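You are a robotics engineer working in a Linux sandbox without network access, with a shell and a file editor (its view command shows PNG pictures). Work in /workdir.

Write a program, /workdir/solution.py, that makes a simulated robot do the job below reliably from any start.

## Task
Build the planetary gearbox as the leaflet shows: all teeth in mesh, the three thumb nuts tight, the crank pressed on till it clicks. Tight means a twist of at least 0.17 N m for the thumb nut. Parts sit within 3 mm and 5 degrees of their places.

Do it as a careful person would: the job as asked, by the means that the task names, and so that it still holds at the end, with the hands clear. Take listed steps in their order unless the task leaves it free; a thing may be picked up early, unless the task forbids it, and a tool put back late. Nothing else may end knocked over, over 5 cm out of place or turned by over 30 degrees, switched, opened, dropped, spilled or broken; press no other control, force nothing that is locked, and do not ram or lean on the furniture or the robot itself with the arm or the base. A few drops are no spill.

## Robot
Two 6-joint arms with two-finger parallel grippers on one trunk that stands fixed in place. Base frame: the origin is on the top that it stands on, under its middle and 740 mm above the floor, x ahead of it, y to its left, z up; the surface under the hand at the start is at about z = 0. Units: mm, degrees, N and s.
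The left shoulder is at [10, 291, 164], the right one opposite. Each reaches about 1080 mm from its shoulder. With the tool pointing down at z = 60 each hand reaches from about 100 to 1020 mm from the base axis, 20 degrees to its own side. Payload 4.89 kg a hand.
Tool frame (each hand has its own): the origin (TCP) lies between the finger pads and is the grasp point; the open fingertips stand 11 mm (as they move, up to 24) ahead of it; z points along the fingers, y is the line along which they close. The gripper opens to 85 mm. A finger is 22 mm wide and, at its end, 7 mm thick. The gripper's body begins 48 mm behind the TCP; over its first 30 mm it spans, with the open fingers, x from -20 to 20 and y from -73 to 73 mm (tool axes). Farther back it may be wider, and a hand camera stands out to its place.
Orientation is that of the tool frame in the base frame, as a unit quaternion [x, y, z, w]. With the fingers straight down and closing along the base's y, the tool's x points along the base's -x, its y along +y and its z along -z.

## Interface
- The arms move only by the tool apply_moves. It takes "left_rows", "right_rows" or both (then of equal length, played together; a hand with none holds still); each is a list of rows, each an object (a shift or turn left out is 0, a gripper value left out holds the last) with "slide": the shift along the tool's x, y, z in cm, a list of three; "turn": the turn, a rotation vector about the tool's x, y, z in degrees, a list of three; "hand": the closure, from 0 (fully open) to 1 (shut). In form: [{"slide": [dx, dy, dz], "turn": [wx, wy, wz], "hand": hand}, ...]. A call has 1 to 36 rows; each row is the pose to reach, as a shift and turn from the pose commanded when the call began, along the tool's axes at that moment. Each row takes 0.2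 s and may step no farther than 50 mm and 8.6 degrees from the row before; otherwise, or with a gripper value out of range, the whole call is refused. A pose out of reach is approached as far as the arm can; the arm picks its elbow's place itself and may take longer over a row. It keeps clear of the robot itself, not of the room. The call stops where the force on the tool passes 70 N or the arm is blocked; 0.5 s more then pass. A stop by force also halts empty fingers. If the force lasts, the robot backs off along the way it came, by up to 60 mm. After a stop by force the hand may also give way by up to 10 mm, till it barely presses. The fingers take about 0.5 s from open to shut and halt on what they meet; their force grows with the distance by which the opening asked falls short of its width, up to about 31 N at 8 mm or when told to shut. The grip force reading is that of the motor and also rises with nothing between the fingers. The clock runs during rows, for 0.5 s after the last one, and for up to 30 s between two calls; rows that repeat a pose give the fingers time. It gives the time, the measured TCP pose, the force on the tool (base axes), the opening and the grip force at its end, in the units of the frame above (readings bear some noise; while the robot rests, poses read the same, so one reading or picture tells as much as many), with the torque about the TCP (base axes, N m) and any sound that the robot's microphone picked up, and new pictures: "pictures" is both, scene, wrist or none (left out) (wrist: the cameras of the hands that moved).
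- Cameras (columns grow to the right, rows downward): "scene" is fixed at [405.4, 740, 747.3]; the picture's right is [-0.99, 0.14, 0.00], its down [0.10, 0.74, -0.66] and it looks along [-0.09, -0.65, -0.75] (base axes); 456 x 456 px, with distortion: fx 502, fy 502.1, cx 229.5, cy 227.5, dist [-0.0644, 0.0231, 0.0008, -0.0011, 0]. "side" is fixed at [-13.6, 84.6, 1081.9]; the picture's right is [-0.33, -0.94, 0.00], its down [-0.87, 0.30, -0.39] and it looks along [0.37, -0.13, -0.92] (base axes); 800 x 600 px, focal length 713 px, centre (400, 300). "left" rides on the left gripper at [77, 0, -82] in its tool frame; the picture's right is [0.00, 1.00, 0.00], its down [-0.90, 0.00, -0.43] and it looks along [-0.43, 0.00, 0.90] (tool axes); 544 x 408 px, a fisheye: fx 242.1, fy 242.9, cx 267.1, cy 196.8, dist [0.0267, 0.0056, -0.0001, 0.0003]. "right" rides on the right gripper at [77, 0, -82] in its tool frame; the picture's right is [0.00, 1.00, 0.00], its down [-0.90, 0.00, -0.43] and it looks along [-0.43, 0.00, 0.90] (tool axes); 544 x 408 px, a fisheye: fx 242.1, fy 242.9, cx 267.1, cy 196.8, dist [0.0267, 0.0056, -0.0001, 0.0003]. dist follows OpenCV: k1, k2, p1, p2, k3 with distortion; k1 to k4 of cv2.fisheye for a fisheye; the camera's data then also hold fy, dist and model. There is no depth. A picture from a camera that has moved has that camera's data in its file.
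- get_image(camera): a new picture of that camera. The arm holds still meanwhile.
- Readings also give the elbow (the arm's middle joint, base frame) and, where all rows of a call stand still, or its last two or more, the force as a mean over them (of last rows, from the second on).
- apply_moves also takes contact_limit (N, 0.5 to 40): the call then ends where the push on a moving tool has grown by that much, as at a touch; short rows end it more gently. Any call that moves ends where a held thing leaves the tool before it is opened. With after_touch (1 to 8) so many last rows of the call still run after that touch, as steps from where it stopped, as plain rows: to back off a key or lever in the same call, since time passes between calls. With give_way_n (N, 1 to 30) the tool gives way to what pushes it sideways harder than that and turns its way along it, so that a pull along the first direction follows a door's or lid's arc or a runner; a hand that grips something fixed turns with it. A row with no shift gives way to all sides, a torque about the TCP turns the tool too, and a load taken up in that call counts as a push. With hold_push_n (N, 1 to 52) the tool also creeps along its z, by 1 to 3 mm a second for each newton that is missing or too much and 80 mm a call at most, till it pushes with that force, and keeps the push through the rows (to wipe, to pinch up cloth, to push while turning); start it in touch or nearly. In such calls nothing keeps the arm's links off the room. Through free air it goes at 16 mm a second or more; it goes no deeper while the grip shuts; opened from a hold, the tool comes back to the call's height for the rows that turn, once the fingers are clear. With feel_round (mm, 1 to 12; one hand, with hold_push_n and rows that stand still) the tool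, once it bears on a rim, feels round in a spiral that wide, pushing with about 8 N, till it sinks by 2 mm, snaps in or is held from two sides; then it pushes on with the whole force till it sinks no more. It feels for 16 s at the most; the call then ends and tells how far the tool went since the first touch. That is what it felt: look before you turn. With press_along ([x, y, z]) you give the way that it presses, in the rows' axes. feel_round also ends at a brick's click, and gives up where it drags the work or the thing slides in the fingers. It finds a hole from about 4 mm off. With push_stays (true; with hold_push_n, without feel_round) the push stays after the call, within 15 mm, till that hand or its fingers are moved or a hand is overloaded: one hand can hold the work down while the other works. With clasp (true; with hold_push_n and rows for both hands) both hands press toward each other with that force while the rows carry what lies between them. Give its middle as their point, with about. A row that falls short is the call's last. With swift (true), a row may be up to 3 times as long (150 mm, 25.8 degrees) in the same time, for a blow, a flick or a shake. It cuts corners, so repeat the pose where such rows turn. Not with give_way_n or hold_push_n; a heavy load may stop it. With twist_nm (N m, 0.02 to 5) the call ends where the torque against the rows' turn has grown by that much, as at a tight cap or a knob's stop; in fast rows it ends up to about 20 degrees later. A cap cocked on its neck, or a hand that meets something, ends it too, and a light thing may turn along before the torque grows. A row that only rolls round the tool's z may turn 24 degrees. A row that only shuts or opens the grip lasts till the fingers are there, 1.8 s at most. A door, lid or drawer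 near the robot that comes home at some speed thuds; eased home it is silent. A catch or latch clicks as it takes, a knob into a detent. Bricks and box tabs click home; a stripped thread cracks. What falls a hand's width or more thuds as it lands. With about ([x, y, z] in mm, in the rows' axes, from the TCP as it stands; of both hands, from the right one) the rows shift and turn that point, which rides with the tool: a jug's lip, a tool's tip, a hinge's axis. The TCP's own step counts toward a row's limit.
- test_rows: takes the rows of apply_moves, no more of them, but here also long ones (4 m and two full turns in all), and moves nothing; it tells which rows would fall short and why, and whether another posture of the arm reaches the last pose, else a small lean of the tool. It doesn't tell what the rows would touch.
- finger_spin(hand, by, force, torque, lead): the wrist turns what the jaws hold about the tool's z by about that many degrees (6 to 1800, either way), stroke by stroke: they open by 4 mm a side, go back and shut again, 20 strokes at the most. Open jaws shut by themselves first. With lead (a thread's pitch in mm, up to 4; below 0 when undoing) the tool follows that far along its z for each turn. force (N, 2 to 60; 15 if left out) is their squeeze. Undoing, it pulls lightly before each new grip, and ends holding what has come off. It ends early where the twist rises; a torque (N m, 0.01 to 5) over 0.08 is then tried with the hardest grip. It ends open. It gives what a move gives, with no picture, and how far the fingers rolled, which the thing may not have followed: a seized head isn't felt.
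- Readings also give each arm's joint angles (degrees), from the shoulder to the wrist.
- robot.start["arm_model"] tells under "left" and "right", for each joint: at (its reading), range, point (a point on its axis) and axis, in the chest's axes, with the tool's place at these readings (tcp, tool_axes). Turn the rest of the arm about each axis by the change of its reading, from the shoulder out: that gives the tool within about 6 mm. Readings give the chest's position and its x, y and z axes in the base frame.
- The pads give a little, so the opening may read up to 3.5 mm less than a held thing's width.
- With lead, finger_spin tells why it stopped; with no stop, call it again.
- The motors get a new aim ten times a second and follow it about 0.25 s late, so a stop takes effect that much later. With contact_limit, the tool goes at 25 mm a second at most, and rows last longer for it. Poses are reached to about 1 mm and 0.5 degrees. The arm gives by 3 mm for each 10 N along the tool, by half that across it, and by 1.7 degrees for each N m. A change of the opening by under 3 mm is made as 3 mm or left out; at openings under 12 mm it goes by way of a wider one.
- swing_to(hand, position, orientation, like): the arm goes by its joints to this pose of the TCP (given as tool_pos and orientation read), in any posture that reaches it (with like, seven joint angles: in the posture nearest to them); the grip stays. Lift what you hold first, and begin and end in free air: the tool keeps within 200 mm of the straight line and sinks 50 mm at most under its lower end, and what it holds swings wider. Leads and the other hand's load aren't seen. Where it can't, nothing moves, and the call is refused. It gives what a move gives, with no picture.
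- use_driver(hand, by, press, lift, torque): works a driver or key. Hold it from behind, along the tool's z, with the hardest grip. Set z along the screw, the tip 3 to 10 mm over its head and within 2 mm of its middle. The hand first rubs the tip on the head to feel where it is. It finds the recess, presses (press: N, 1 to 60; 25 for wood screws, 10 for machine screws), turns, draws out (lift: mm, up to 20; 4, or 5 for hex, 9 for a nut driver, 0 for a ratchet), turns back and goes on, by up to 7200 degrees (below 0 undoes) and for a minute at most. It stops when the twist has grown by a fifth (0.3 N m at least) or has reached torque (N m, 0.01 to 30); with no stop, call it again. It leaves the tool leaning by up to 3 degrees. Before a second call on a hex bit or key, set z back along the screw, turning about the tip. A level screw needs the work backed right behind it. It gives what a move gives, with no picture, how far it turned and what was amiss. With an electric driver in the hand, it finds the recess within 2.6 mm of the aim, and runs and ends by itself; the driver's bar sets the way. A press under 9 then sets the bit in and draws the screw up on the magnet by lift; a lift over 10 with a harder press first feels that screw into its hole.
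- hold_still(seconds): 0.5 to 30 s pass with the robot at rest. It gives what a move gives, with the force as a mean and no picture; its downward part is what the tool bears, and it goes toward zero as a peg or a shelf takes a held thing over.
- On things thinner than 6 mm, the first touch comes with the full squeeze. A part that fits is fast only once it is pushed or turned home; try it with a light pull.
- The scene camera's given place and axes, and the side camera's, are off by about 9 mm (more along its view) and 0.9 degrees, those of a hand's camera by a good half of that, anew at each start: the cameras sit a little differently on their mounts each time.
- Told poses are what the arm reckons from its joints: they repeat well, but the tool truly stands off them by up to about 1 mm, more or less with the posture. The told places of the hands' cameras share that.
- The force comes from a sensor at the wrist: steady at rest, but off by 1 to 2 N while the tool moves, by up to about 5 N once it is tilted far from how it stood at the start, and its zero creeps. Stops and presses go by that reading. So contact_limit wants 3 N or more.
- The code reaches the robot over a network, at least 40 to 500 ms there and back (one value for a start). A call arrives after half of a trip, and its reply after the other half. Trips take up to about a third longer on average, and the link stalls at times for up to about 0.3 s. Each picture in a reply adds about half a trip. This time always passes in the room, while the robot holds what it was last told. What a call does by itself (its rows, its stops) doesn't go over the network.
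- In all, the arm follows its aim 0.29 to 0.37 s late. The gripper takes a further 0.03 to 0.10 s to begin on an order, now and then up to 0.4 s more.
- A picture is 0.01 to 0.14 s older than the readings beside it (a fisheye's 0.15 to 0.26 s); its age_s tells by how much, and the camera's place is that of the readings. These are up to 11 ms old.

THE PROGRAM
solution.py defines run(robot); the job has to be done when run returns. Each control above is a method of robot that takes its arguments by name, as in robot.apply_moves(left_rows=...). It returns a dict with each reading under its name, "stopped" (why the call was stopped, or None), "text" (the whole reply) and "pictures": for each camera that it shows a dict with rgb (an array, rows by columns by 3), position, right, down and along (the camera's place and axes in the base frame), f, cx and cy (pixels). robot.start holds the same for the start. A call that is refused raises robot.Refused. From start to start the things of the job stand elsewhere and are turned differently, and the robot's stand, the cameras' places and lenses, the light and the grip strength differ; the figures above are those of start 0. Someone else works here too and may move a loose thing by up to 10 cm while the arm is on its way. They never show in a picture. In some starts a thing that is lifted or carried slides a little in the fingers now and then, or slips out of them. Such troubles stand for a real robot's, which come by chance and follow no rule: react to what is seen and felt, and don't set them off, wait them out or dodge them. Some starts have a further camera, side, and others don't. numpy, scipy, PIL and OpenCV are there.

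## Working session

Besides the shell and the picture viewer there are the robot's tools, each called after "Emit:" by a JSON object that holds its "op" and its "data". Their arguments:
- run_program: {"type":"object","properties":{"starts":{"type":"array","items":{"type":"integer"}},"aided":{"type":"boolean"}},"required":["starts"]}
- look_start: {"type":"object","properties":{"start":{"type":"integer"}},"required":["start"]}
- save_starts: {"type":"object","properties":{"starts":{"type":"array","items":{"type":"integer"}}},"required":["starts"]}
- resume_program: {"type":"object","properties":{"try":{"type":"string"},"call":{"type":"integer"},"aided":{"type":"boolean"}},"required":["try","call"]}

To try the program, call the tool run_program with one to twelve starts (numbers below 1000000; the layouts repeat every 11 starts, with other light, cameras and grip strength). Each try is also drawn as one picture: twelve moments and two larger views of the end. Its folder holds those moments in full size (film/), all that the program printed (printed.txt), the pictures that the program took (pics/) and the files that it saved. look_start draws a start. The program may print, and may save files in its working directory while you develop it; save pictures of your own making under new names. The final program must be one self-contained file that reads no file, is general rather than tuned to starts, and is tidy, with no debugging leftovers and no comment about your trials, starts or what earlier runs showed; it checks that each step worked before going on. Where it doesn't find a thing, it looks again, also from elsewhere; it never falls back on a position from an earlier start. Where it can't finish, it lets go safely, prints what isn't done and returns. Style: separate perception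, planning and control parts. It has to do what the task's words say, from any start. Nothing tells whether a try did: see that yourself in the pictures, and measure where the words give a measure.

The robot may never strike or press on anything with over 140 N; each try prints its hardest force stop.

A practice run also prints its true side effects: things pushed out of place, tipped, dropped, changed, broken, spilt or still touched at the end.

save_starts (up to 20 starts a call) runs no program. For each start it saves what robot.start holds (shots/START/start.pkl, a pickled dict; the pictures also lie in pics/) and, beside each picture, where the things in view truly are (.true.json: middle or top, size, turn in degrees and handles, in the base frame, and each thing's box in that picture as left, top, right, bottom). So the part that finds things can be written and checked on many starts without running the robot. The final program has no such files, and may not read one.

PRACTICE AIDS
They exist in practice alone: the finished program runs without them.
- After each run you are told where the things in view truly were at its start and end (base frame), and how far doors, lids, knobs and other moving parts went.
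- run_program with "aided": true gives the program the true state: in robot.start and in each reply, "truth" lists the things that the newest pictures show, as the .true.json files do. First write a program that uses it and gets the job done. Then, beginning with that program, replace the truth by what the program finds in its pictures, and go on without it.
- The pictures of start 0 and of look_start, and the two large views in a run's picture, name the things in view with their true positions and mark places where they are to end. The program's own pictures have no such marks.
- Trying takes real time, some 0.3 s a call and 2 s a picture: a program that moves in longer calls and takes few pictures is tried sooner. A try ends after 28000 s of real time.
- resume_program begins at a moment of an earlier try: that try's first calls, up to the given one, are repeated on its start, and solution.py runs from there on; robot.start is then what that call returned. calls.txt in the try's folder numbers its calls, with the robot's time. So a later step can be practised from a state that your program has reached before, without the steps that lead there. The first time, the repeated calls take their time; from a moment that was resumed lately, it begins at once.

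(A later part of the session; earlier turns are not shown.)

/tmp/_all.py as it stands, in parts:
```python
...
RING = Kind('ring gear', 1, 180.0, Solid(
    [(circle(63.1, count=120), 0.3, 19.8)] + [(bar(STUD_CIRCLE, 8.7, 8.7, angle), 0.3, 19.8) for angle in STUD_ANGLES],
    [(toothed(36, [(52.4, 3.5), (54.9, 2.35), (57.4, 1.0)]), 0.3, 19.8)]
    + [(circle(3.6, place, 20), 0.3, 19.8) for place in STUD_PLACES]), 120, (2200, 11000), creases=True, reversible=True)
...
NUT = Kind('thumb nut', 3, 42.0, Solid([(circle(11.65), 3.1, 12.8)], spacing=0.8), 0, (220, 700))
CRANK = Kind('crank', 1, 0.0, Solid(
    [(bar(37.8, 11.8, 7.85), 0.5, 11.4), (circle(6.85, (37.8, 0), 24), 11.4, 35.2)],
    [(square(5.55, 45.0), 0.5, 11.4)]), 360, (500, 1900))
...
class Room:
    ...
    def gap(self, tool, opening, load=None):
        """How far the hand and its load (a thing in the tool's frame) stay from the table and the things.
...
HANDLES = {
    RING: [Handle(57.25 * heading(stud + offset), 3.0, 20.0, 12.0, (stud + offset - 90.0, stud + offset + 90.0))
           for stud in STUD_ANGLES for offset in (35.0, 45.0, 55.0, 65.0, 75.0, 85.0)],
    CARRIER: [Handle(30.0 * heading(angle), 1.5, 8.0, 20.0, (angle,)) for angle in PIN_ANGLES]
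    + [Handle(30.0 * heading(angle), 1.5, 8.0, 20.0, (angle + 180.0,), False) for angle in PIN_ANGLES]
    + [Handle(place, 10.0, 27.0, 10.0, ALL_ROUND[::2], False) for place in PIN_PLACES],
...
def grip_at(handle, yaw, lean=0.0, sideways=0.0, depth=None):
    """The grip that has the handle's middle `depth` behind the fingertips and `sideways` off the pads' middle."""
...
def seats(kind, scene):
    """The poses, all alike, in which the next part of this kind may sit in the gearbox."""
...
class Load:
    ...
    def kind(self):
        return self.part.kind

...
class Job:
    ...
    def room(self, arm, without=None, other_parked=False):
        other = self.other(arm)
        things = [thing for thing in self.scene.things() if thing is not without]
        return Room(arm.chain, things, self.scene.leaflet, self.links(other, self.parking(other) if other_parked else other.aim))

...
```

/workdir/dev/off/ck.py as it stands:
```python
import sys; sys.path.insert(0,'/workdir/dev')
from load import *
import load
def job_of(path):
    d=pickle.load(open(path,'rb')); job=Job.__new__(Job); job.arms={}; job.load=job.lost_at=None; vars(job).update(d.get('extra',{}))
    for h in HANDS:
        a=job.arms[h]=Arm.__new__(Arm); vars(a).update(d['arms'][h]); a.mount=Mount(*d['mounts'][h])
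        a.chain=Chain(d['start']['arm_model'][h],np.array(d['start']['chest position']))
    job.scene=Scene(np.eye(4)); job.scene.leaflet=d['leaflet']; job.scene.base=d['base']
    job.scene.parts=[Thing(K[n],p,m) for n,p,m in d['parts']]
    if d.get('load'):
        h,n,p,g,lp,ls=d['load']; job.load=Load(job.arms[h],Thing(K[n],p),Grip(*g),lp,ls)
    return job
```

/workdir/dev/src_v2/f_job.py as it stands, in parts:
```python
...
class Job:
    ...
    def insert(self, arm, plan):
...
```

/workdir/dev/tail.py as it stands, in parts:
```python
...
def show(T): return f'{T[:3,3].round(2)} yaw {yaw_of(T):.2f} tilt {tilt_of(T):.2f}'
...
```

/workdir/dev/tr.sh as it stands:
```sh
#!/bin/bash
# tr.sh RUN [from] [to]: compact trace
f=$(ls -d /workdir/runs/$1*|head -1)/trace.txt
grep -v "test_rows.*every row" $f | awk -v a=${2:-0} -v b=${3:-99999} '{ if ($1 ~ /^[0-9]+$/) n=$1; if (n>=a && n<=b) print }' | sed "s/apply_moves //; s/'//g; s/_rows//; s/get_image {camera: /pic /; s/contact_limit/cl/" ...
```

```bash
cd /workdir && cat > /tmp/a.py <<'E'
import sys; sys.path.insert(0,'/workdir/dev/off')
from ck import *
job=job_of('/workdir/runs/020_start6/ck457.pkl'); part=job.load.part; job.scene.parts.append(part); job.load=None
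print(show(job.scene.base)); [print(p.kind.name,p.mounted,show(p.pose)) for p in job.scene.parts if p.kind in (NUT,CRANK,RING)]
g=seats(NUT,job.scene)[0]; print(show(g))
for h,a in job.arms.items():
    r=job.room(a,part,True)
    print(h,[(int(y),round(r.gap(g@grip_at(HANDLES[NUT][0],y).tool,35.5),1)) for y in range(-180,180,30)])
E
timeout 100 python /tmp/a.py; grep -h -B1 "SLID" runs/020_start*/trace.txt | grep "in hand" | cut -c1-120; for k in 0 1 6 8; do echo start $k; grep "in hand" runs/020_start$k/trace.txt | awk '{printf "%s ", $NF}'; echo; done
```

```text
[271.62  -0.23   0.31] yaw 142.66 tilt 14.39
crank False [ 269.5  -280.45   11.86] yaw -120.86 tilt 90.00
ring gear True [271.99   0.04   9.69] yaw 145.02 tilt 20.25
thumb nut True [242.04 -29.71  47.22] yaw 102.35 tilt 20.25
thumb nut True [318.72  -8.07  47.23] yaw 67.38 tilt 20.21
thumb nut False [ 400.78 -138.98    0.  ] yaw 0.03 tilt 0.00
[235.36 -39.92  50.  ] yaw 0.00 tilt 0.00
left [(-180, np.float64(0.0)), (-150, np.float64(4.3)), (-120, np.float64(8.4)), (-90, np.float64(2.2)), (-60, np.float64(-1.4)), (-30, np.float64(-2.0)), (0, np.float64(0.0)), (30, np.float64(4.3)), (60, np.float64(8.4)), (90, np.float64(2.2)), (120, np.float64(-1.4)), (150, np.float64(-2.0))]
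right [(-180, np.float64(0.0)), (-150, np.float64(4.3)), (-120, np.float64(8.4)), (-90, np.float64(2.2)), (-60, np.float64(-1.4)), (-30, np.float64(-2.0)), (0, np.float64(0.0)), (30, np.float64(4.3)), (60, np.float64(8.4)), (90, np.float64(2.2)), (120, np.float64(-1.4)), (150, np.float64(-2.0))]
   # in hand [ 1.21  0.04 -1.25] [ 0.16  0.25 -0.01] 0.8 74 moved 1.72
   # in hand [ 1.16  0.38 -1.26] [-0.1   0.27 -0.64] 0.74 69 moved 1.73
   # in hand [ 1.6   0.07 -3.73] [-0.1  -2.44 -0.61] 0.82 92 moved 4.36
   # in hand [-2.9  -0.39  3.24] [-0.57  0.45 -1.12] 0.79 90 moved 4.49
   # in hand [ 1.59 -0.01 -3.95] [-0.25 -2.81 -0.48] 0.82 94 moved 4.59
   # in hand [-3.32 -0.14  3.49] [-0.17  0.21 -0.84] 0.78 84 moved 4.87
   # in hand [ 1.22 -0.05 -3.48] [ 0.16 -3.33 -0.43] 0.81 91 moved 4.08
   # in hand [-3.18 -0.42  3.53] [-0.22  0.73 -0.53] 0.72 77 moved 4.91
   # in hand [0.03 0.29 1.49] [-0.1  -2.98  0.09] 0.9 203 moved 1.79
   # in hand [ 0.7   0.12 -3.3 ] [-0.19 -1.31  3.39] 0.79 69 moved 3.53
   # in hand [-0.34 -0.76  0.54] [ 0.95  0.99 -9.51] 0.96 86 moved 2.52
   # in hand [ 1.26  0.51 -1.23] [ 0.07  2.74 -1.34] 0.88 64 moved 1.72
   # in hand [ 1.41  0.05 -1.54] [ 0.28 -0.05  0.55] 0.82 76 moved 2.1
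   # in hand [ 0.89  0.31 -2.5 ] [-0.7  -2.29  0.07] 0.82 97 moved 2.96
start 0
0.42 0.37 0.48 0.28 0.23 1.72 1.41 0.47 1.73 0.48 1.12 1.46 4.36 4.49 0.54 0.63 0.98 4.59 4.87 0.66 0.62 1.5 4.08 4.91 0.49 
start 1
0.2 0.23 0.66 1.79 0.12 3.53 0.62 0.67 0.52 1.0 1.26 0.83 1.38 0.06 0.13 0.21 0.09 0.16 0.05 0.11 0.32 0.29 0.67 0.46 0.32 0.38 8.3 1.38 0.37 0.24 0.56 1.42 
start 6
0.42 0.4 0.46 0.21 0.34 0.36 0.42 0.2 2.52 0.95 0.87 0.56 0.51 0.14 0.72 0.73 0.68 6.11 0.24 0.29 1.15 0.37 1.25 1.4 0.41 0.46 0.84 0.58 0.47 0.25 0.27 0.25 
start 8
0.17 0.34 0.15 0.21 0.28 0.16 0.75 0.66 1.72 0.18 2.1 0.52 2.96 1.4 0.23 0.61 0.28 0.24 0.65 0.36 0.52 0.42 0.08 0.12 0.13 0.14 3.26 1.12 0.68 0.46 0.26 0.68 0.35 0.36 0.45 0.65 0.36 0.7 0.29 0.84 
```

```bash
cd /workdir && grep -h "finger_spin" runs/020_start[168]/trace.txt | sed -E "s/'//g; s/F=.*g=[0-9.]+//" | cut -c1-190; W=250 dev/tr.sh 020_start6 284 328 | grep -v "pic \|#     " | cut -c1-200 | head -48
```

```text
337 finger_spin {hand: left, by: 360, lead: 1.0} t=557.0 p=[251.8, 145.4, 82.0]   fingers rolled: 360.0 | strokes: 3
340 finger_spin {hand: left, by: 1440, lead: 1.0} t=628.1 p=[251.7, 147.2, 78.2]   fingers rolled: 1080.0 | strokes: 7
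343 finger_spin {hand: left, by: 360, lead: 1.0} t=654.0 p=[251.9, 147.6, 77.1]   fingers rolled: 360.0 | strokes: 3
346 finger_spin {hand: left, by: 360, lead: 1.0} t=679.5 p=[251.0, 148.8, 77.6]   fingers rolled: 360.0 | strokes: 3
349 finger_spin {hand: left, by: 360, lead: 1.0} t=714.0 p=[250.9, 149.2, 76.5]  STOP it turns too hard, or the strokes slip, at about 0.36 N m fingers rolled: 63.0 | strokes: 4 | stopped: i
396 finger_spin {hand: right, by: 360, lead: 1.0} t=802.3 p=[230.8, 62.8, 76.1]  STOP the grip shut on nothing fingers rolled: 170.0 | strokes: 2 | stopped: the grip shut on nothing
399 finger_spin {hand: right, by: 1440, lead: 1.0} t=806.3 p=[230.8, 62.7, 76.0]  STOP the jaws are shut, and hold nothing fingers rolled: 0.0 | strokes: 0 | stopped: the jaws are shut, and 
402 finger_spin {hand: right, by: 360, lead: 1.0} t=810.1 p=[230.8, 62.7, 76.0]  STOP the jaws are shut, and hold nothing fingers rolled: 0.0 | strokes: 0 | stopped: the jaws are shut, and h
405 finger_spin {hand: right, by: 360, lead: 1.0} t=814.1 p=[230.7, 62.7, 76.0]  STOP the jaws are shut, and hold nothing fingers rolled: 0.0 | strokes: 0 | stopped: the jaws are shut, and h
408 finger_spin {hand: right, by: 360, lead: 1.0} t=817.9 p=[230.8, 62.7, 75.9]  STOP the jaws are shut, and hold nothing fingers rolled: 0.0 | strokes: 0 | stopped: the jaws are shut, and h
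346 finger_spin {hand: right, by: 360, lead: 1.0} t=708.3 p=[229.3, 51.6, 82.8]   fingers rolled: 360.0 | strokes: 3
349 finger_spin {hand: right, by: 1440, lead: 1.0} t=779.4 p=[227.9, 51.5, 79.4]   fingers rolled: 1100.0 | strokes: 7
352 finger_spin {hand: right, by: 360, lead: 1.0} t=808.0 p=[227.6, 51.2, 78.8]   fingers rolled: 360.0 | strokes: 3
355 finger_spin {hand: right, by: 360, lead: 1.0} t=842.2 p=[227.8, 51.6, 77.4]   fingers rolled: 359.0 | strokes: 3
358 finger_spin {hand: right, by: 360, lead: 1.0} t=875.5 p=[227.6, 51.6, 77.2]  STOP it turns too hard, or the strokes slip, at about 0.46 N m fingers rolled: 36.0 | strokes: 4 | stopped: i
403 finger_spin {hand: right, by: 360, lead: 1.0} t=978.2 p=[284.1, -66.7, 76.4]  STOP the grip shut on nothing fingers rolled: 220.0 | strokes: 2 | stopped: the grip shut on nothing
406 finger_spin {hand: right, by: 1440, lead: 1.0} t=984.1 p=[284.1, -66.6, 76.2]  STOP the jaws are shut, and hold nothing fingers rolled: 0.0 | strokes: 0 | stopped: the jaws are shut, and
409 finger_spin {hand: right, by: 360, lead: 1.0} t=989.1 p=[284.1, -66.6, 76.2]  STOP the jaws are shut, and hold nothing fingers rolled: 0.0 | strokes: 0 | stopped: the jaws are shut, and 
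412 finger_spin {hand: right, by: 360, lead: 1.0} t=994.0 p=[284.1, -66.6, 76.1]  STOP the jaws are shut, and hold nothing fingers rolled: 0.0 | strokes: 0 | stopped: the jaws are shut, and 
415 finger_spin {hand: right, by: 360, lead: 1.0} t=999.0 p=[284.1, -66.6, 76.1]  STOP the jaws are shut, and hold nothing fingers rolled: 0.0 | strokes: 0 | stopped: the jaws are shut, and 
430 finger_spin {hand: left, by: 360, lead: 1.0} t=771.8 p=[144.2, 185.1, 82.8]   fingers rolled: 360.0 | strokes: 3
433 finger_spin {hand: left, by: 1440, lead: 1.0} t=840.2 p=[143.9, 186.9, 78.6]   fingers rolled: 1090.0 | strokes: 7
436 finger_spin {hand: left, by: 360, lead: 1.0} t=866.2 p=[143.2, 187.1, 77.8]   fingers rolled: 360.0 | strokes: 3
439 finger_spin {hand: left, by: 360, lead: 1.0} t=892.4 p=[143.5, 186.9, 78.1]   fingers rolled: 360.0 | strokes: 3
442 finger_spin {hand: left, by: 360, lead: 1.0} t=918.0 p=[144.0, 186.9, 77.4]  STOP it turns too hard, or the strokes slip, at about 0.40 N m fingers rolled: 30.0 | strokes: 3 | stopped: i
   # seated spacer [0. 0. 0.] 0.0 0.87 61
   # ===== bearing bridge checkpoint 284
   # plan bearing bridge right True part [ 363.34 -361.35   -0.22] yaw 47.59 tilt 0.00 pick yaw 33 tilt 0 goal [275.37  -0.17  45.  ] yaw 41.12 tilt 0.00 tilt 0
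286 {right: 14} t=581.4 p=[414.5, -328.6, 110.7] F=[0.0, 0.0, -0.1] M=[-0.04, 0.02, 0.04] w=22.4 g=0.1  
   # top fit [ 364.03 -361.59   -0.05] yaw 47.67 tilt 0.00 0.84 932
   # plan bearing bridge right True part [ 364.03 -361.59   -0.05] yaw 47.67 tilt 0.00 pick yaw 33 tilt 0 goal [275.37  -0.17  45.  ] yaw 41.12 tilt 0.00 tilt 0
289 {right: 4} t=584.9 p=[363.8, -361.6, 75.4] F=[0.1, 0.0, 0.3] M=[-0.01, 0.01, 0.04] w=43.2 g=0.1  
   # both fit [ 364.14 -361.66   -0.16] yaw 47.64 tilt 0.00 0.81 1634 close 0.78 713
291 {right: 12, cl: 6.0} t=589.2 p=[364.0, -361.5, 30.1] F=[0.4, -0.2, 0.4] M=[0.03, 0.05, 0.04] w=43.2 g=0.1  
292 {right: 1} t=590.6 p=[363.9, -361.5, 30.2] F=[0.3, -0.1, 0.5] M=[0.01, 0.02, 0.05] w=30.7 g=42.3  
   # gripped 30.7 31.0 seen [-0.11 -0.07 -0.37] [ 0.22 -1.37  0.4 ] 0.68 446
294 {right: 6} t=593.0 p=[363.9, -361.6, 75.3] F=[-0.8, -0.1, -0.3] M=[-0.01, -0.09, 0.01] w=0.0 g=30.8 STOP row 6 (right hand): the held thing left the tool; the commanded pose is now the measured on
   # SETBACK a part slipped out of the right hand checkpoint 294
295 {right: 6} t=595.3 p=[363.7, -361.4, 119.9] F=[-0.6, -0.2, -0.5] M=[0.01, -0.06, 0.03] w=0.0 g=30.9  
297 {right: 5} t=597.9 p=[406.8, -333.8, 207.3] F=[-0.5, -0.8, -0.6] M=[0.08, -0.07, 0.04] w=0.0 g=30.2  
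   # new bearing bridge [ 362.46 -359.58    0.07] yaw 41.24 tilt 0.00 0.9 1
300 {right: 6} t=601.4 p=[414.5, -326.1, 95.5] F=[-0.3, -0.3, 0.6] M=[0.03, -0.04, 0.03] w=0.0 g=30.7  
303 {right: 12} t=606.0 p=[363.7, -364.8, 76.3] F=[-0.2, -0.6, -0.1] M=[0.08, 0.01, 0.01] w=0.0 g=30.5  
   # examined bearing bridge [ 362.22 -359.55    0.7 ] yaw 41.25 tilt 0.00 0.75 1372
   # plan bearing bridge right True part [ 362.22 -359.55    0.7 ] yaw 41.25 tilt 0.00 pick yaw -259 tilt 0 goal [275.37  -0.17  45.  ] yaw 41.12 tilt 0.00 tilt 0
306 {right: 5} t=610.2 p=[350.3, -300.0, 111.5] F=[0.3, -0.4, -0.1] M=[0.04, 0.03, 0.03] w=0.0 g=30.6  
   # top fit [ 362.43 -359.51   -0.11] yaw 41.20 tilt 0.00 0.84 957
   # new bearing bridge [ 362.43 -359.51   -0.11] yaw 41.20 tilt 0.00 0.84 0
   # plan bearing bridge right True part [ 362.43 -359.51   -0.11] yaw 41.20 tilt 0.00 pick yaw -259 tilt 0 goal [275.37  -0.17  45.  ] yaw 41.12 tilt 0.00 tilt 0
309 {right: 5} t=614.0 p=[362.3, -359.7, 75.1] F=[-0.5, -0.1, -0.5] M=[-0.01, -0.05, 0.03] w=42.9 g=0.1  
   # both fit [ 362.5  -359.43   -0.06] yaw 41.20 tilt 0.00 0.81 1587 close 0.81 658
311 {right: 12, cl: 6.0} t=618.3 p=[362.4, -359.6, 29.9] F=[-0.5, -0.4, 0.3] M=[0.04, -0.06, 0.04] w=42.9 g=0.0  
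312 {right: 1} t=620.4 p=[362.2, -359.5, 29.8] F=[-0.7, -0.3, 0.1] M=[0.01, -0.09, 0.03] w=30.4 g=42.5  
   # gripped 30.4 31.0 seen [-0.31  0.15 -0.47] [-0.42 -1.98  0.09] 0.74 454
314 {right: 6} t=623.3 p=[361.9, -359.3, 75.0] F=[-0.1, -0.4, -0.6] M=[0.05, -0.03, 0.01] w=30.4 g=42.7  
316 {right: 19} t=628.8 p=[263.9, 61.3, 127.1] F=[0.1, -0.4, -0.5] M=[0.05, 0.02, 0.0] w=30.4 g=42.8  
   # in hand [ 0.16 -0.54 -0.56] [-0.88  1.82 -0.57] 0.53 322 moved 1.15
319 {right: 4} t=632.1 p=[276.0, 0.5, 111.4] F=[-0.2, -0.2, 0.2] M=[0.05, 0.0, 0.04] w=30.4 g=42.8  
   # in hand [ 0.09 -0.14  0.01] [-0.03  0.76 -0.16] 0.71 423 moved 0.37
321 {right: 3, cl: 5.0} t=634.8 p=[276.2, 0.3, 102.0] F=[0.0, -0.3, 0.1] M=[0.03, -0.01, 0.02] w=30.4 g=42.7  
322 {right: 30, cl: 5.0} t=638.7 p=[276.1, 0.3, 89.3] F=[-0.3, -0.2, 0.9] M=[0.05, -0.06, 0.05] w=30.4 g=42.6 STOP row 15 (right hand): TOUCH 
   # stopped at 59.28 [0.8  0.23] [-0.16 -0.07  0.  ]
323 {right: 8, hold_push_n: 9.0, feel_round: 2.5} t=647.7 p=[276.6, -0.4, 74.6] F=[-0.2, -0.9, 1.5] M=[0.1, 0.02, 0.05] w=30.4 g=42.1 STOP row 8 (right hand): it sank and bears again, or is held from 
324 {right: 3, cl: 5.0} t=649.3 p=[276.6, -0.4, 74.6] F=[0.0, -0.5, 0.9] M=[0.11, 0.0, 0.05] w=30.4 g=42.4 STOP row 3 (right hand): TOUCH 
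   # stopped at 44.58 [ 1.04 -0.41] [0. 0. 0.]
325 {right: 1} t=650.8 p=[276.6, -0.3, 74.6] F=[0.0, -1.1, 0.7] M=[0.15, 0.02, 0.06] w=38.5 g=0.1  
326 {right: 6} t=653.1 p=[276.7, -0.5, 120.0] F=[0.7, -0.2, -0.3] M=[0.04, 0.1, 0.02] w=38.5 g=0.1  
   # seated bearing bridge [ 0. -0. -0.] 0.0 0.49 319
   # ===== thumb nut checkpoint 327
   # plan thumb nut right True part [ 312.   -169.31   -0.02] yaw 0.26 tilt 0.00 pick yaw -255 tilt 0 goal [229.66  52.18  50.  ] yaw 0.00 tilt 0.00 tilt 0
```

```bash
cd /workdir; ls; ls dev dev/src dev/off dev/x; wc -l dev/src/*.py dev/tail.py; cat dev/src/a_geometry.py dev/src/b_models.py
```

```text
dev
pics
runs
shots
solution.py
start0
dev:
build.py
ck338.pkl
core0.py
dims.py
dims2.py
lay.py
lib0.py
load.py
off
src
src_v2
t1.py
tail.py
tr.sh
v
vis.py
x

dev/off:
ck.py
plan.py
scene0.pkl
scene1.pkl
scene10.pkl
scene2.pkl
scene3.pkl
scene4.pkl
scene5.pkl
scene6.pkl
scene7.pkl
scene8.pkl
scene9.pkl
survey.py

dev/src:
a_geometry.py
b_models.py
c_perception.py
d_planning.py
e_control.py
f_job.py

dev/x:
crank1.py
crank2.py
crank3.py
nut1.py
nut2.py
nut3.py
nut4.py
nut5.py
survey.py
touch.py
  132 dev/src/a_geometry.py
  172 dev/src/b_models.py
  606 dev/src/c_perception.py
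  379 dev/src/d_planning.py
  112 dev/src/e_control.py
  452 dev/src/f_job.py
   70 dev/tail.py
 1923 total
"""Builds the planetary gearbox with two arms, using the hand cameras and the wrist force sensors.

Parts of this file, in order: geometry, part models, perception, planning, control, the job.
Units are mm, degrees and N. A pose is a 4 x 4 matrix in the robot's base frame unless stated otherwise.
"""
import copy
import itertools
from dataclasses import dataclass, field
from functools import cache

import cv2
import numpy as np
from scipy import ndimage
from scipy.optimize import least_squares
from scipy.spatial.distance import cdist
from scipy.spatial.transform import Rotation

# ======================================================================================================
# Geometry
# ======================================================================================================

HANDS = ('left', 'right')
UP = np.array([0.0, 0.0, 1.0])


def pose(position=(0, 0, 0), turn=(0, 0, 0)):
    """Pose from a position and a rotation vector in degrees."""
    result = np.eye(4)
    result[:3, :3] = Rotation.from_rotvec(np.array(turn, float), degrees=True).as_matrix()
    result[:3, 3] = position
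    return result


def upright(x, y, z=0.0, yaw=0.0):
    return pose((x, y, z), (0, 0, yaw))


def tool_down(position, yaw=0.0, lean=0.0):
    """Tool pose with the fingers down. The camera looks toward `yaw`; `lean` tips the fingers that way."""
    return upright(*position, yaw) @ pose(turn=(0, 180 - lean, 0))


def inverse(frame):
    result = np.eye(4)
    result[:3, :3] = frame[:3, :3].T
    result[:3, 3] = -frame[:3, :3].T @ frame[:3, 3]
    return result


def transform(frame, points):
    return np.asarray(points, float) @ frame[:3, :3].T + frame[:3, 3]


def shifted(frame, shift):
    """The pose moved along the axes of the frame that it is given in."""
    result = frame.copy()
    result[:3, 3] += shift
    return result


def at_height(frame, z):
    return shifted(frame, (0, 0, z - frame[2, 3]))


def turned_about(frame, point, turn):
    """The pose turned by a rotation vector about a fixed point."""
    return pose(point, turn) @ pose(-np.asarray(point, float)) @ frame


def turn_of(frame):
    return Rotation.from_matrix(frame[:3, :3]).as_rotvec(degrees=True)


def continued(turn, before):
    """The same turn as a rotation vector that follows on from the one before, also past half a turn."""
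    return min(turn, turn - 360.0 * unit(turn), key=lambda option: np.linalg.norm(option - before))


def bearing(vector):
    return float(np.degrees(np.arctan2(vector[1], vector[0])))


def heading(angle):
    angle = np.radians(angle)
    return np.stack([np.cos(angle), np.sin(angle), np.zeros_like(angle)], -1)


def yaw_of(frame):
    return bearing(frame[:3, 0])


def tool_yaw(tool):
    return bearing(tool[:3, 1]) - 90.0


def tilt_of(frame):
    return float(np.degrees(np.arccos(np.clip(frame[2, 2], -1, 1))))


def wrap(angle, period=360.0):
    return (angle + period / 2) % period - period / 2


def flat_distance(a, b):
    return float(np.hypot(a[0] - b[0], a[1] - b[1]))


def unit(vectors):
    return vectors / np.maximum(np.linalg.norm(vectors, axis=-1, keepdims=True), 1e-9)


def ramp(values, low, high):
    return np.clip((values - low) / (high - low), 0.0, 1.0)


def box_crossing(origin, directions, low, high):
    """Distances at which rays enter and leave a box; a ray misses where it leaves before it enters."""
    safe = np.where(np.abs(directions) < 1e-9, 1e-9, directions)
    a, b = (low - origin) / safe, (high - origin) / safe
    return np.maximum(np.minimum(a, b).max(-1), 0.0), np.maximum(a, b).min(-1)


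def balls_at(points, radius):
    """Balls as rows of x, y, z and radius."""
    points = np.reshape(points, (-1, 3))
    return np.c_[points, np.full(len(points), float(radius))]


def beads(frame, start, end, radius):
    """Balls along a line given in a frame."""
    count = int(np.linalg.norm(np.subtract(end, start)) / (0.7 * radius)) + 2
    return balls_at(transform(frame, np.linspace(start, end, count)), radius)


# ======================================================================================================
# Part models
# ======================================================================================================

def circle(radius, centre=(0, 0), count=48):
    return radius * heading(np.arange(count) * 360.0 / count)[:, :2] + np.asarray(centre)[:2]


def bar(length, start_radius, end_radius, angle=0.0):
    """Outline of a round-ended arm that runs from the origin toward `angle`."""
    taper = np.degrees(np.arcsin((start_radius - end_radius) / length))
    nose = end_radius * heading(np.linspace(taper - 90, 90 - taper, 24)) + (length, 0, 0)
    tail = start_radius * heading(np.linspace(90 - taper, 270 + taper, 24))
    return transform(upright(0, 0, 0, angle), np.vstack([nose, tail]))[:, :2]


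def toothed(count, flank):
    """Outline with `count` teeth, one along x; `flank` lists (radius, half width) from root to tip."""
    radius, half_width = np.array(flank, float).T
    angle = np.degrees(np.arcsin(half_width / radius))
    angles = np.concatenate([-angle, angle[::-1]]) + 360.0 / count * np.arange(count)[:, None]
    return (np.concatenate([radius, radius[::-1]])[None, :, None] * heading(angles))[..., :2].reshape(-1, 2)


def square(half_side, angle=0.0):
    return half_side * np.sqrt(2) * heading(angle + 45.0 + 90.0 * np.arange(4))[:, :2]


class Solid:
    """Upright prisms (outline, bottom, top) less holes, kept as a height map and as points on their edges."""
    CELL = 0.2

    def __init__(self, prisms, holes=(), spacing=1.0):
        edges = [self._edges(*prism, spacing) for prism in [*prisms, *holes]]
        self.points, self.along, self.corners, self.on_top = (np.concatenate(part) for part in zip(*edges))
        self.low, self.high = self.points.min(0) - (1, 1, 0), self.points.max(0) + (1, 1, 0)
        self.heights = np.full(np.ceil((self.high - self.low)[1::-1] / self.CELL).astype(int) + 1, -1, np.float32)
        layers = [(outline, top) for outline, _, top in sorted(prisms, key=lambda prism: prism[2])]
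        for outline, height in layers + [(outline, -1) for outline, _, _ in holes]:
            cells = np.round((outline - self.low[:2]) / self.CELL * 16).astype(np.int32)
            cv2.fillPoly(self.heights, [cells], float(height), shift=4)
        self.skin = self._skin(spacing)
        self.sparse = self.skin[np.unique(self.skin // 2.5, axis=0, return_index=True)[1]]

    @staticmethod
    def _edges(outline, bottom, top, spacing):
        """Points on both rims and on the upright lines, their directions, the sides that meet at each upright
        line, and which points lie on the top rim."""
        sides = np.roll(outline, -1, 0) - outline
        counts = np.maximum(np.round(np.linalg.norm(sides, axis=1) / spacing), 1).astype(int)
        index = np.repeat(np.arange(len(outline)), counts)
        share = np.concatenate([(np.arange(count) + 0.5) / count for count in counts])
        rim = outline[index] + share[:, None] * sides[index]
        levels = np.linspace(bottom, top, 2 * max(1, int((top - bottom) / spacing / 1.5)) + 1)[1::2]
        walls = np.c_[np.repeat(outline, len(levels), 0), np.tile(levels, len(outline))]
        points = np.vstack([np.c_[rim, np.full(len(rim), z)] for z in (top, bottom)] + [walls])
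        along = np.vstack([np.c_[unit(sides[index]), np.zeros(len(rim))]] * 2 + [np.tile(UP, (len(walls), 1))])
        corners = np.vstack([np.zeros((2 * len(rim), 4)),
                             np.repeat(np.c_[sides, np.roll(sides, 1, 0)], len(levels), 0)])
        return points, along, corners, np.arange(len(points)) < len(rim)

    def _skin(self, spacing):
        """Points all over the surface."""
        stride = round(spacing / self.CELL)
        levels = np.linspace(self.low[2] + 0.01, self.high[2] - 0.01, int((self.high - self.low)[2] / spacing) + 2)
        filled = self.heights[::stride, ::stride, None] > levels
        row, column, level = np.nonzero(filled & ~ndimage.binary_erosion(filled))
        return np.c_[self.low[:2] + np.c_[column, row] * stride * self.CELL, levels[level]]

    def hit(self, origin, directions):
        """Distance along each ray to the solid, infinite where the ray misses it."""
        near, far = box_crossing(origin, directions, self.low, self.high)
        result = np.full(len(directions), np.inf)
        crossing = np.flatnonzero(near < far)
        if len(crossing):
            span = (far - near)[crossing, None]
            steps = np.linspace(0.002, 0.998, int(np.clip(span.max() / 0.5, 8, 120)))
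            depth = (near[crossing, None] + span * steps).astype(np.float32)
            x, y, z = (np.float32(origin[k]) + depth * directions[crossing, k, None].astype(np.float32)
                       for k in range(3))
            rows = np.clip(((y - self.low[1]) / self.CELL + 0.5).astype(int), 0, self.heights.shape[0] - 1)
            columns = np.clip(((x - self.low[0]) / self.CELL + 0.5).astype(int), 0, self.heights.shape[1] - 1)
            inside = self.heights[rows, columns] > z
            found = inside.any(1)
            result[crossing[found]] = depth[found, inside[found].argmax(1)]
        return result


@dataclass(eq=False)
class Kind:
    """A sort of part. Its frame has the origin under its bore and z up, as it sits in the gearbox."""
    name: str
    count: int
    colour: object          # a hue in degrees, or 'dark', 'black', 'white' or 'steel'
    solid: Solid
    period: float           # turn about z after which it looks the same; 0 for a round part
    area: tuple             # least and greatest area that it covers in a picture, in square mm
    creases: bool = False   # whether the rims of its top faces stand out against its own walls
    reversible: bool = False


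@dataclass(eq=False)
class Thing:
    kind: Kind
    pose: np.ndarray
    mounted: bool = False

    @property
    def centre(self):
        return transform(self.pose, self.kind.solid.skin.mean(0))

    @property
    def points(self):
        return transform(self.pose, self.kind.solid.sparse)


STUD_CIRCLE = 69.5
STUD_ANGLES = (90.0, 210.0, 330.0)
PIN_CIRCLE = 36.0
PIN_ANGLES = (30.0, 150.0, 270.0)
STUD_PLACES = STUD_CIRCLE * heading(np.array(STUD_ANGLES))
PIN_PLACES = PIN_CIRCLE * heading(np.array(PIN_ANGLES))
TOOTH_PITCH = 30.0
CRANK_HUB = 11.4            # height of the crank's hub
SQUARE_FOOT = 40.5          # height at which the sun's shaft becomes square
GEAR_OUTLINE = toothed(12, [(14.8, 2.25), (17.0, 2.25), (19.0, 1.6), (20.4, 0.7)])

BASE = Kind('base', 1, 'dark', Solid([(circle(81.8, count=120), 4.0, 8.8)], spacing=2.0), 0, (14000, 30000))
STUDS = Kind('studs', 1, 'steel', Solid([(circle(3.0, place, 24), 34.0, 57.5) for place in STUD_PLACES]), 120, (0, 0))
RING = Kind('ring gear', 1, 180.0, Solid(
    [(circle(63.1, count=120), 0.3, 19.8)] + [(bar(STUD_CIRCLE, 8.7, 8.7, angle), 0.3, 19.8) for angle in STUD_ANGLES],
    [(toothed(36, [(52.4, 3.5), (54.9, 2.35), (57.4, 1.0)]), 0.3, 19.8)]
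    + [(circle(3.6, place, 20), 0.3, 19.8) for place in STUD_PLACES]), 120, (2200, 11000), creases=True, reversible=True)
CARRIER = Kind('planet carrier', 1, 265.0, Solid(
    [(circle(17.2), 0.3, 7.8)] + [(bar(PIN_CIRCLE, 9.9, 9.9, angle), 0.3, 7.8) for angle in PIN_ANGLES]
    + [(circle(4.85, place, 24), 7.8, 27.0) for place in PIN_PLACES]), 120, (1200, 4500))
PLANET = Kind('planet gear', 3, 20.0, Solid([(GEAR_OUTLINE, 0.4, 11.5), (circle(9.95), 11.5, 23.5)]), 30, (500, 1900))
SUN = Kind('sun gear', 1, 51.0, Solid(
    [(GEAR_OUTLINE, 0.4, 11.4), (circle(8.9), 11.4, SQUARE_FOOT), (square(5.0, 45.0), SQUARE_FOOT, 50.7)]),
    90, (650, 2400))
SPACER = Kind('spacer', 3, 'black', Solid([(circle(7.4), 0.4, 14.4)], spacing=0.8), 0, (90, 400), reversible=True)
BRIDGE = Kind('bearing bridge', 1, 'white', Solid(
    [(circle(19.0), 0.3, 4.8), (circle(15.5), 4.8, 13.7)]
    + [(bar(STUD_CIRCLE, 8.7, 8.7, angle), 0.3, 4.8) for angle in STUD_ANGLES],
    [(circle(9.4), 0.3, 13.7)] + [(circle(3.6, place, 20), 0.3, 4.8) for place in STUD_PLACES]),
    120, (2000, 6000), creases=True)
NUT = Kind('thumb nut', 3, 42.0, Solid([(circle(11.65), 3.1, 12.8)], spacing=0.8), 0, (220, 700))
CRANK = Kind('crank', 1, 0.0, Solid(
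    [(bar(37.8, 11.8, 7.85), 0.5, 11.4), (circle(6.85, (37.8, 0), 24), 11.4, 35.2)],
    [(square(5.55, 45.0), 0.5, 11.4)]), 360, (500, 1900))
LOOSE_KINDS = (RING, BRIDGE, CARRIER, SUN, PLANET, CRANK, NUT, SPACER)

# The leaflet leans back from its lower edge. Its frame: origin in the middle of that edge, x toward its back.
LEAFLET_WIDTH, LEAFLET_DEPTH, LEAFLET_HEIGHT, LEAFLET_FOOT = 420.0, 134.0, 265.0, 193.0


def fingertip_reach(opening):
    """How far the fingertips stand ahead of the TCP; the fingers swing forward as they close."""
    return 11.0 + np.sqrt(57.15 ** 2 - (opening / 2 - 4.9) ** 2) - 43.0 - (85.0 - opening) / 85.0 * 0.9


def gripper_boxes(opening):
    """The fingertips, the finger links and the body as boxes (low corner, high corner) in the tool frame."""
    half, tip = opening / 2, fingertip_reach(opening)
    finger = [((-11.0, half, tip - 38.0), (11.0, half + 7.5, tip)),
              ((-14.0, half, tip - 56.0), (14.0, half + 21.0, tip - 36.0)),
              ((-20.0, half / 2, -78.0), (20.0, max(half + 31.0, 62.0), tip - 52.0))]
    mirrored = [((low[0], -high[1], low[2]), (high[0], -low[1], high[2])) for low, high in finger]
    body = [((-20.0, -44.0, -78.0), (20.0, 44.0, -48.0)), ((-38.0, -62.0, -140.0), (38.0, 62.0, -72.0))]
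    return np.array(finger + mirrored + body)
```

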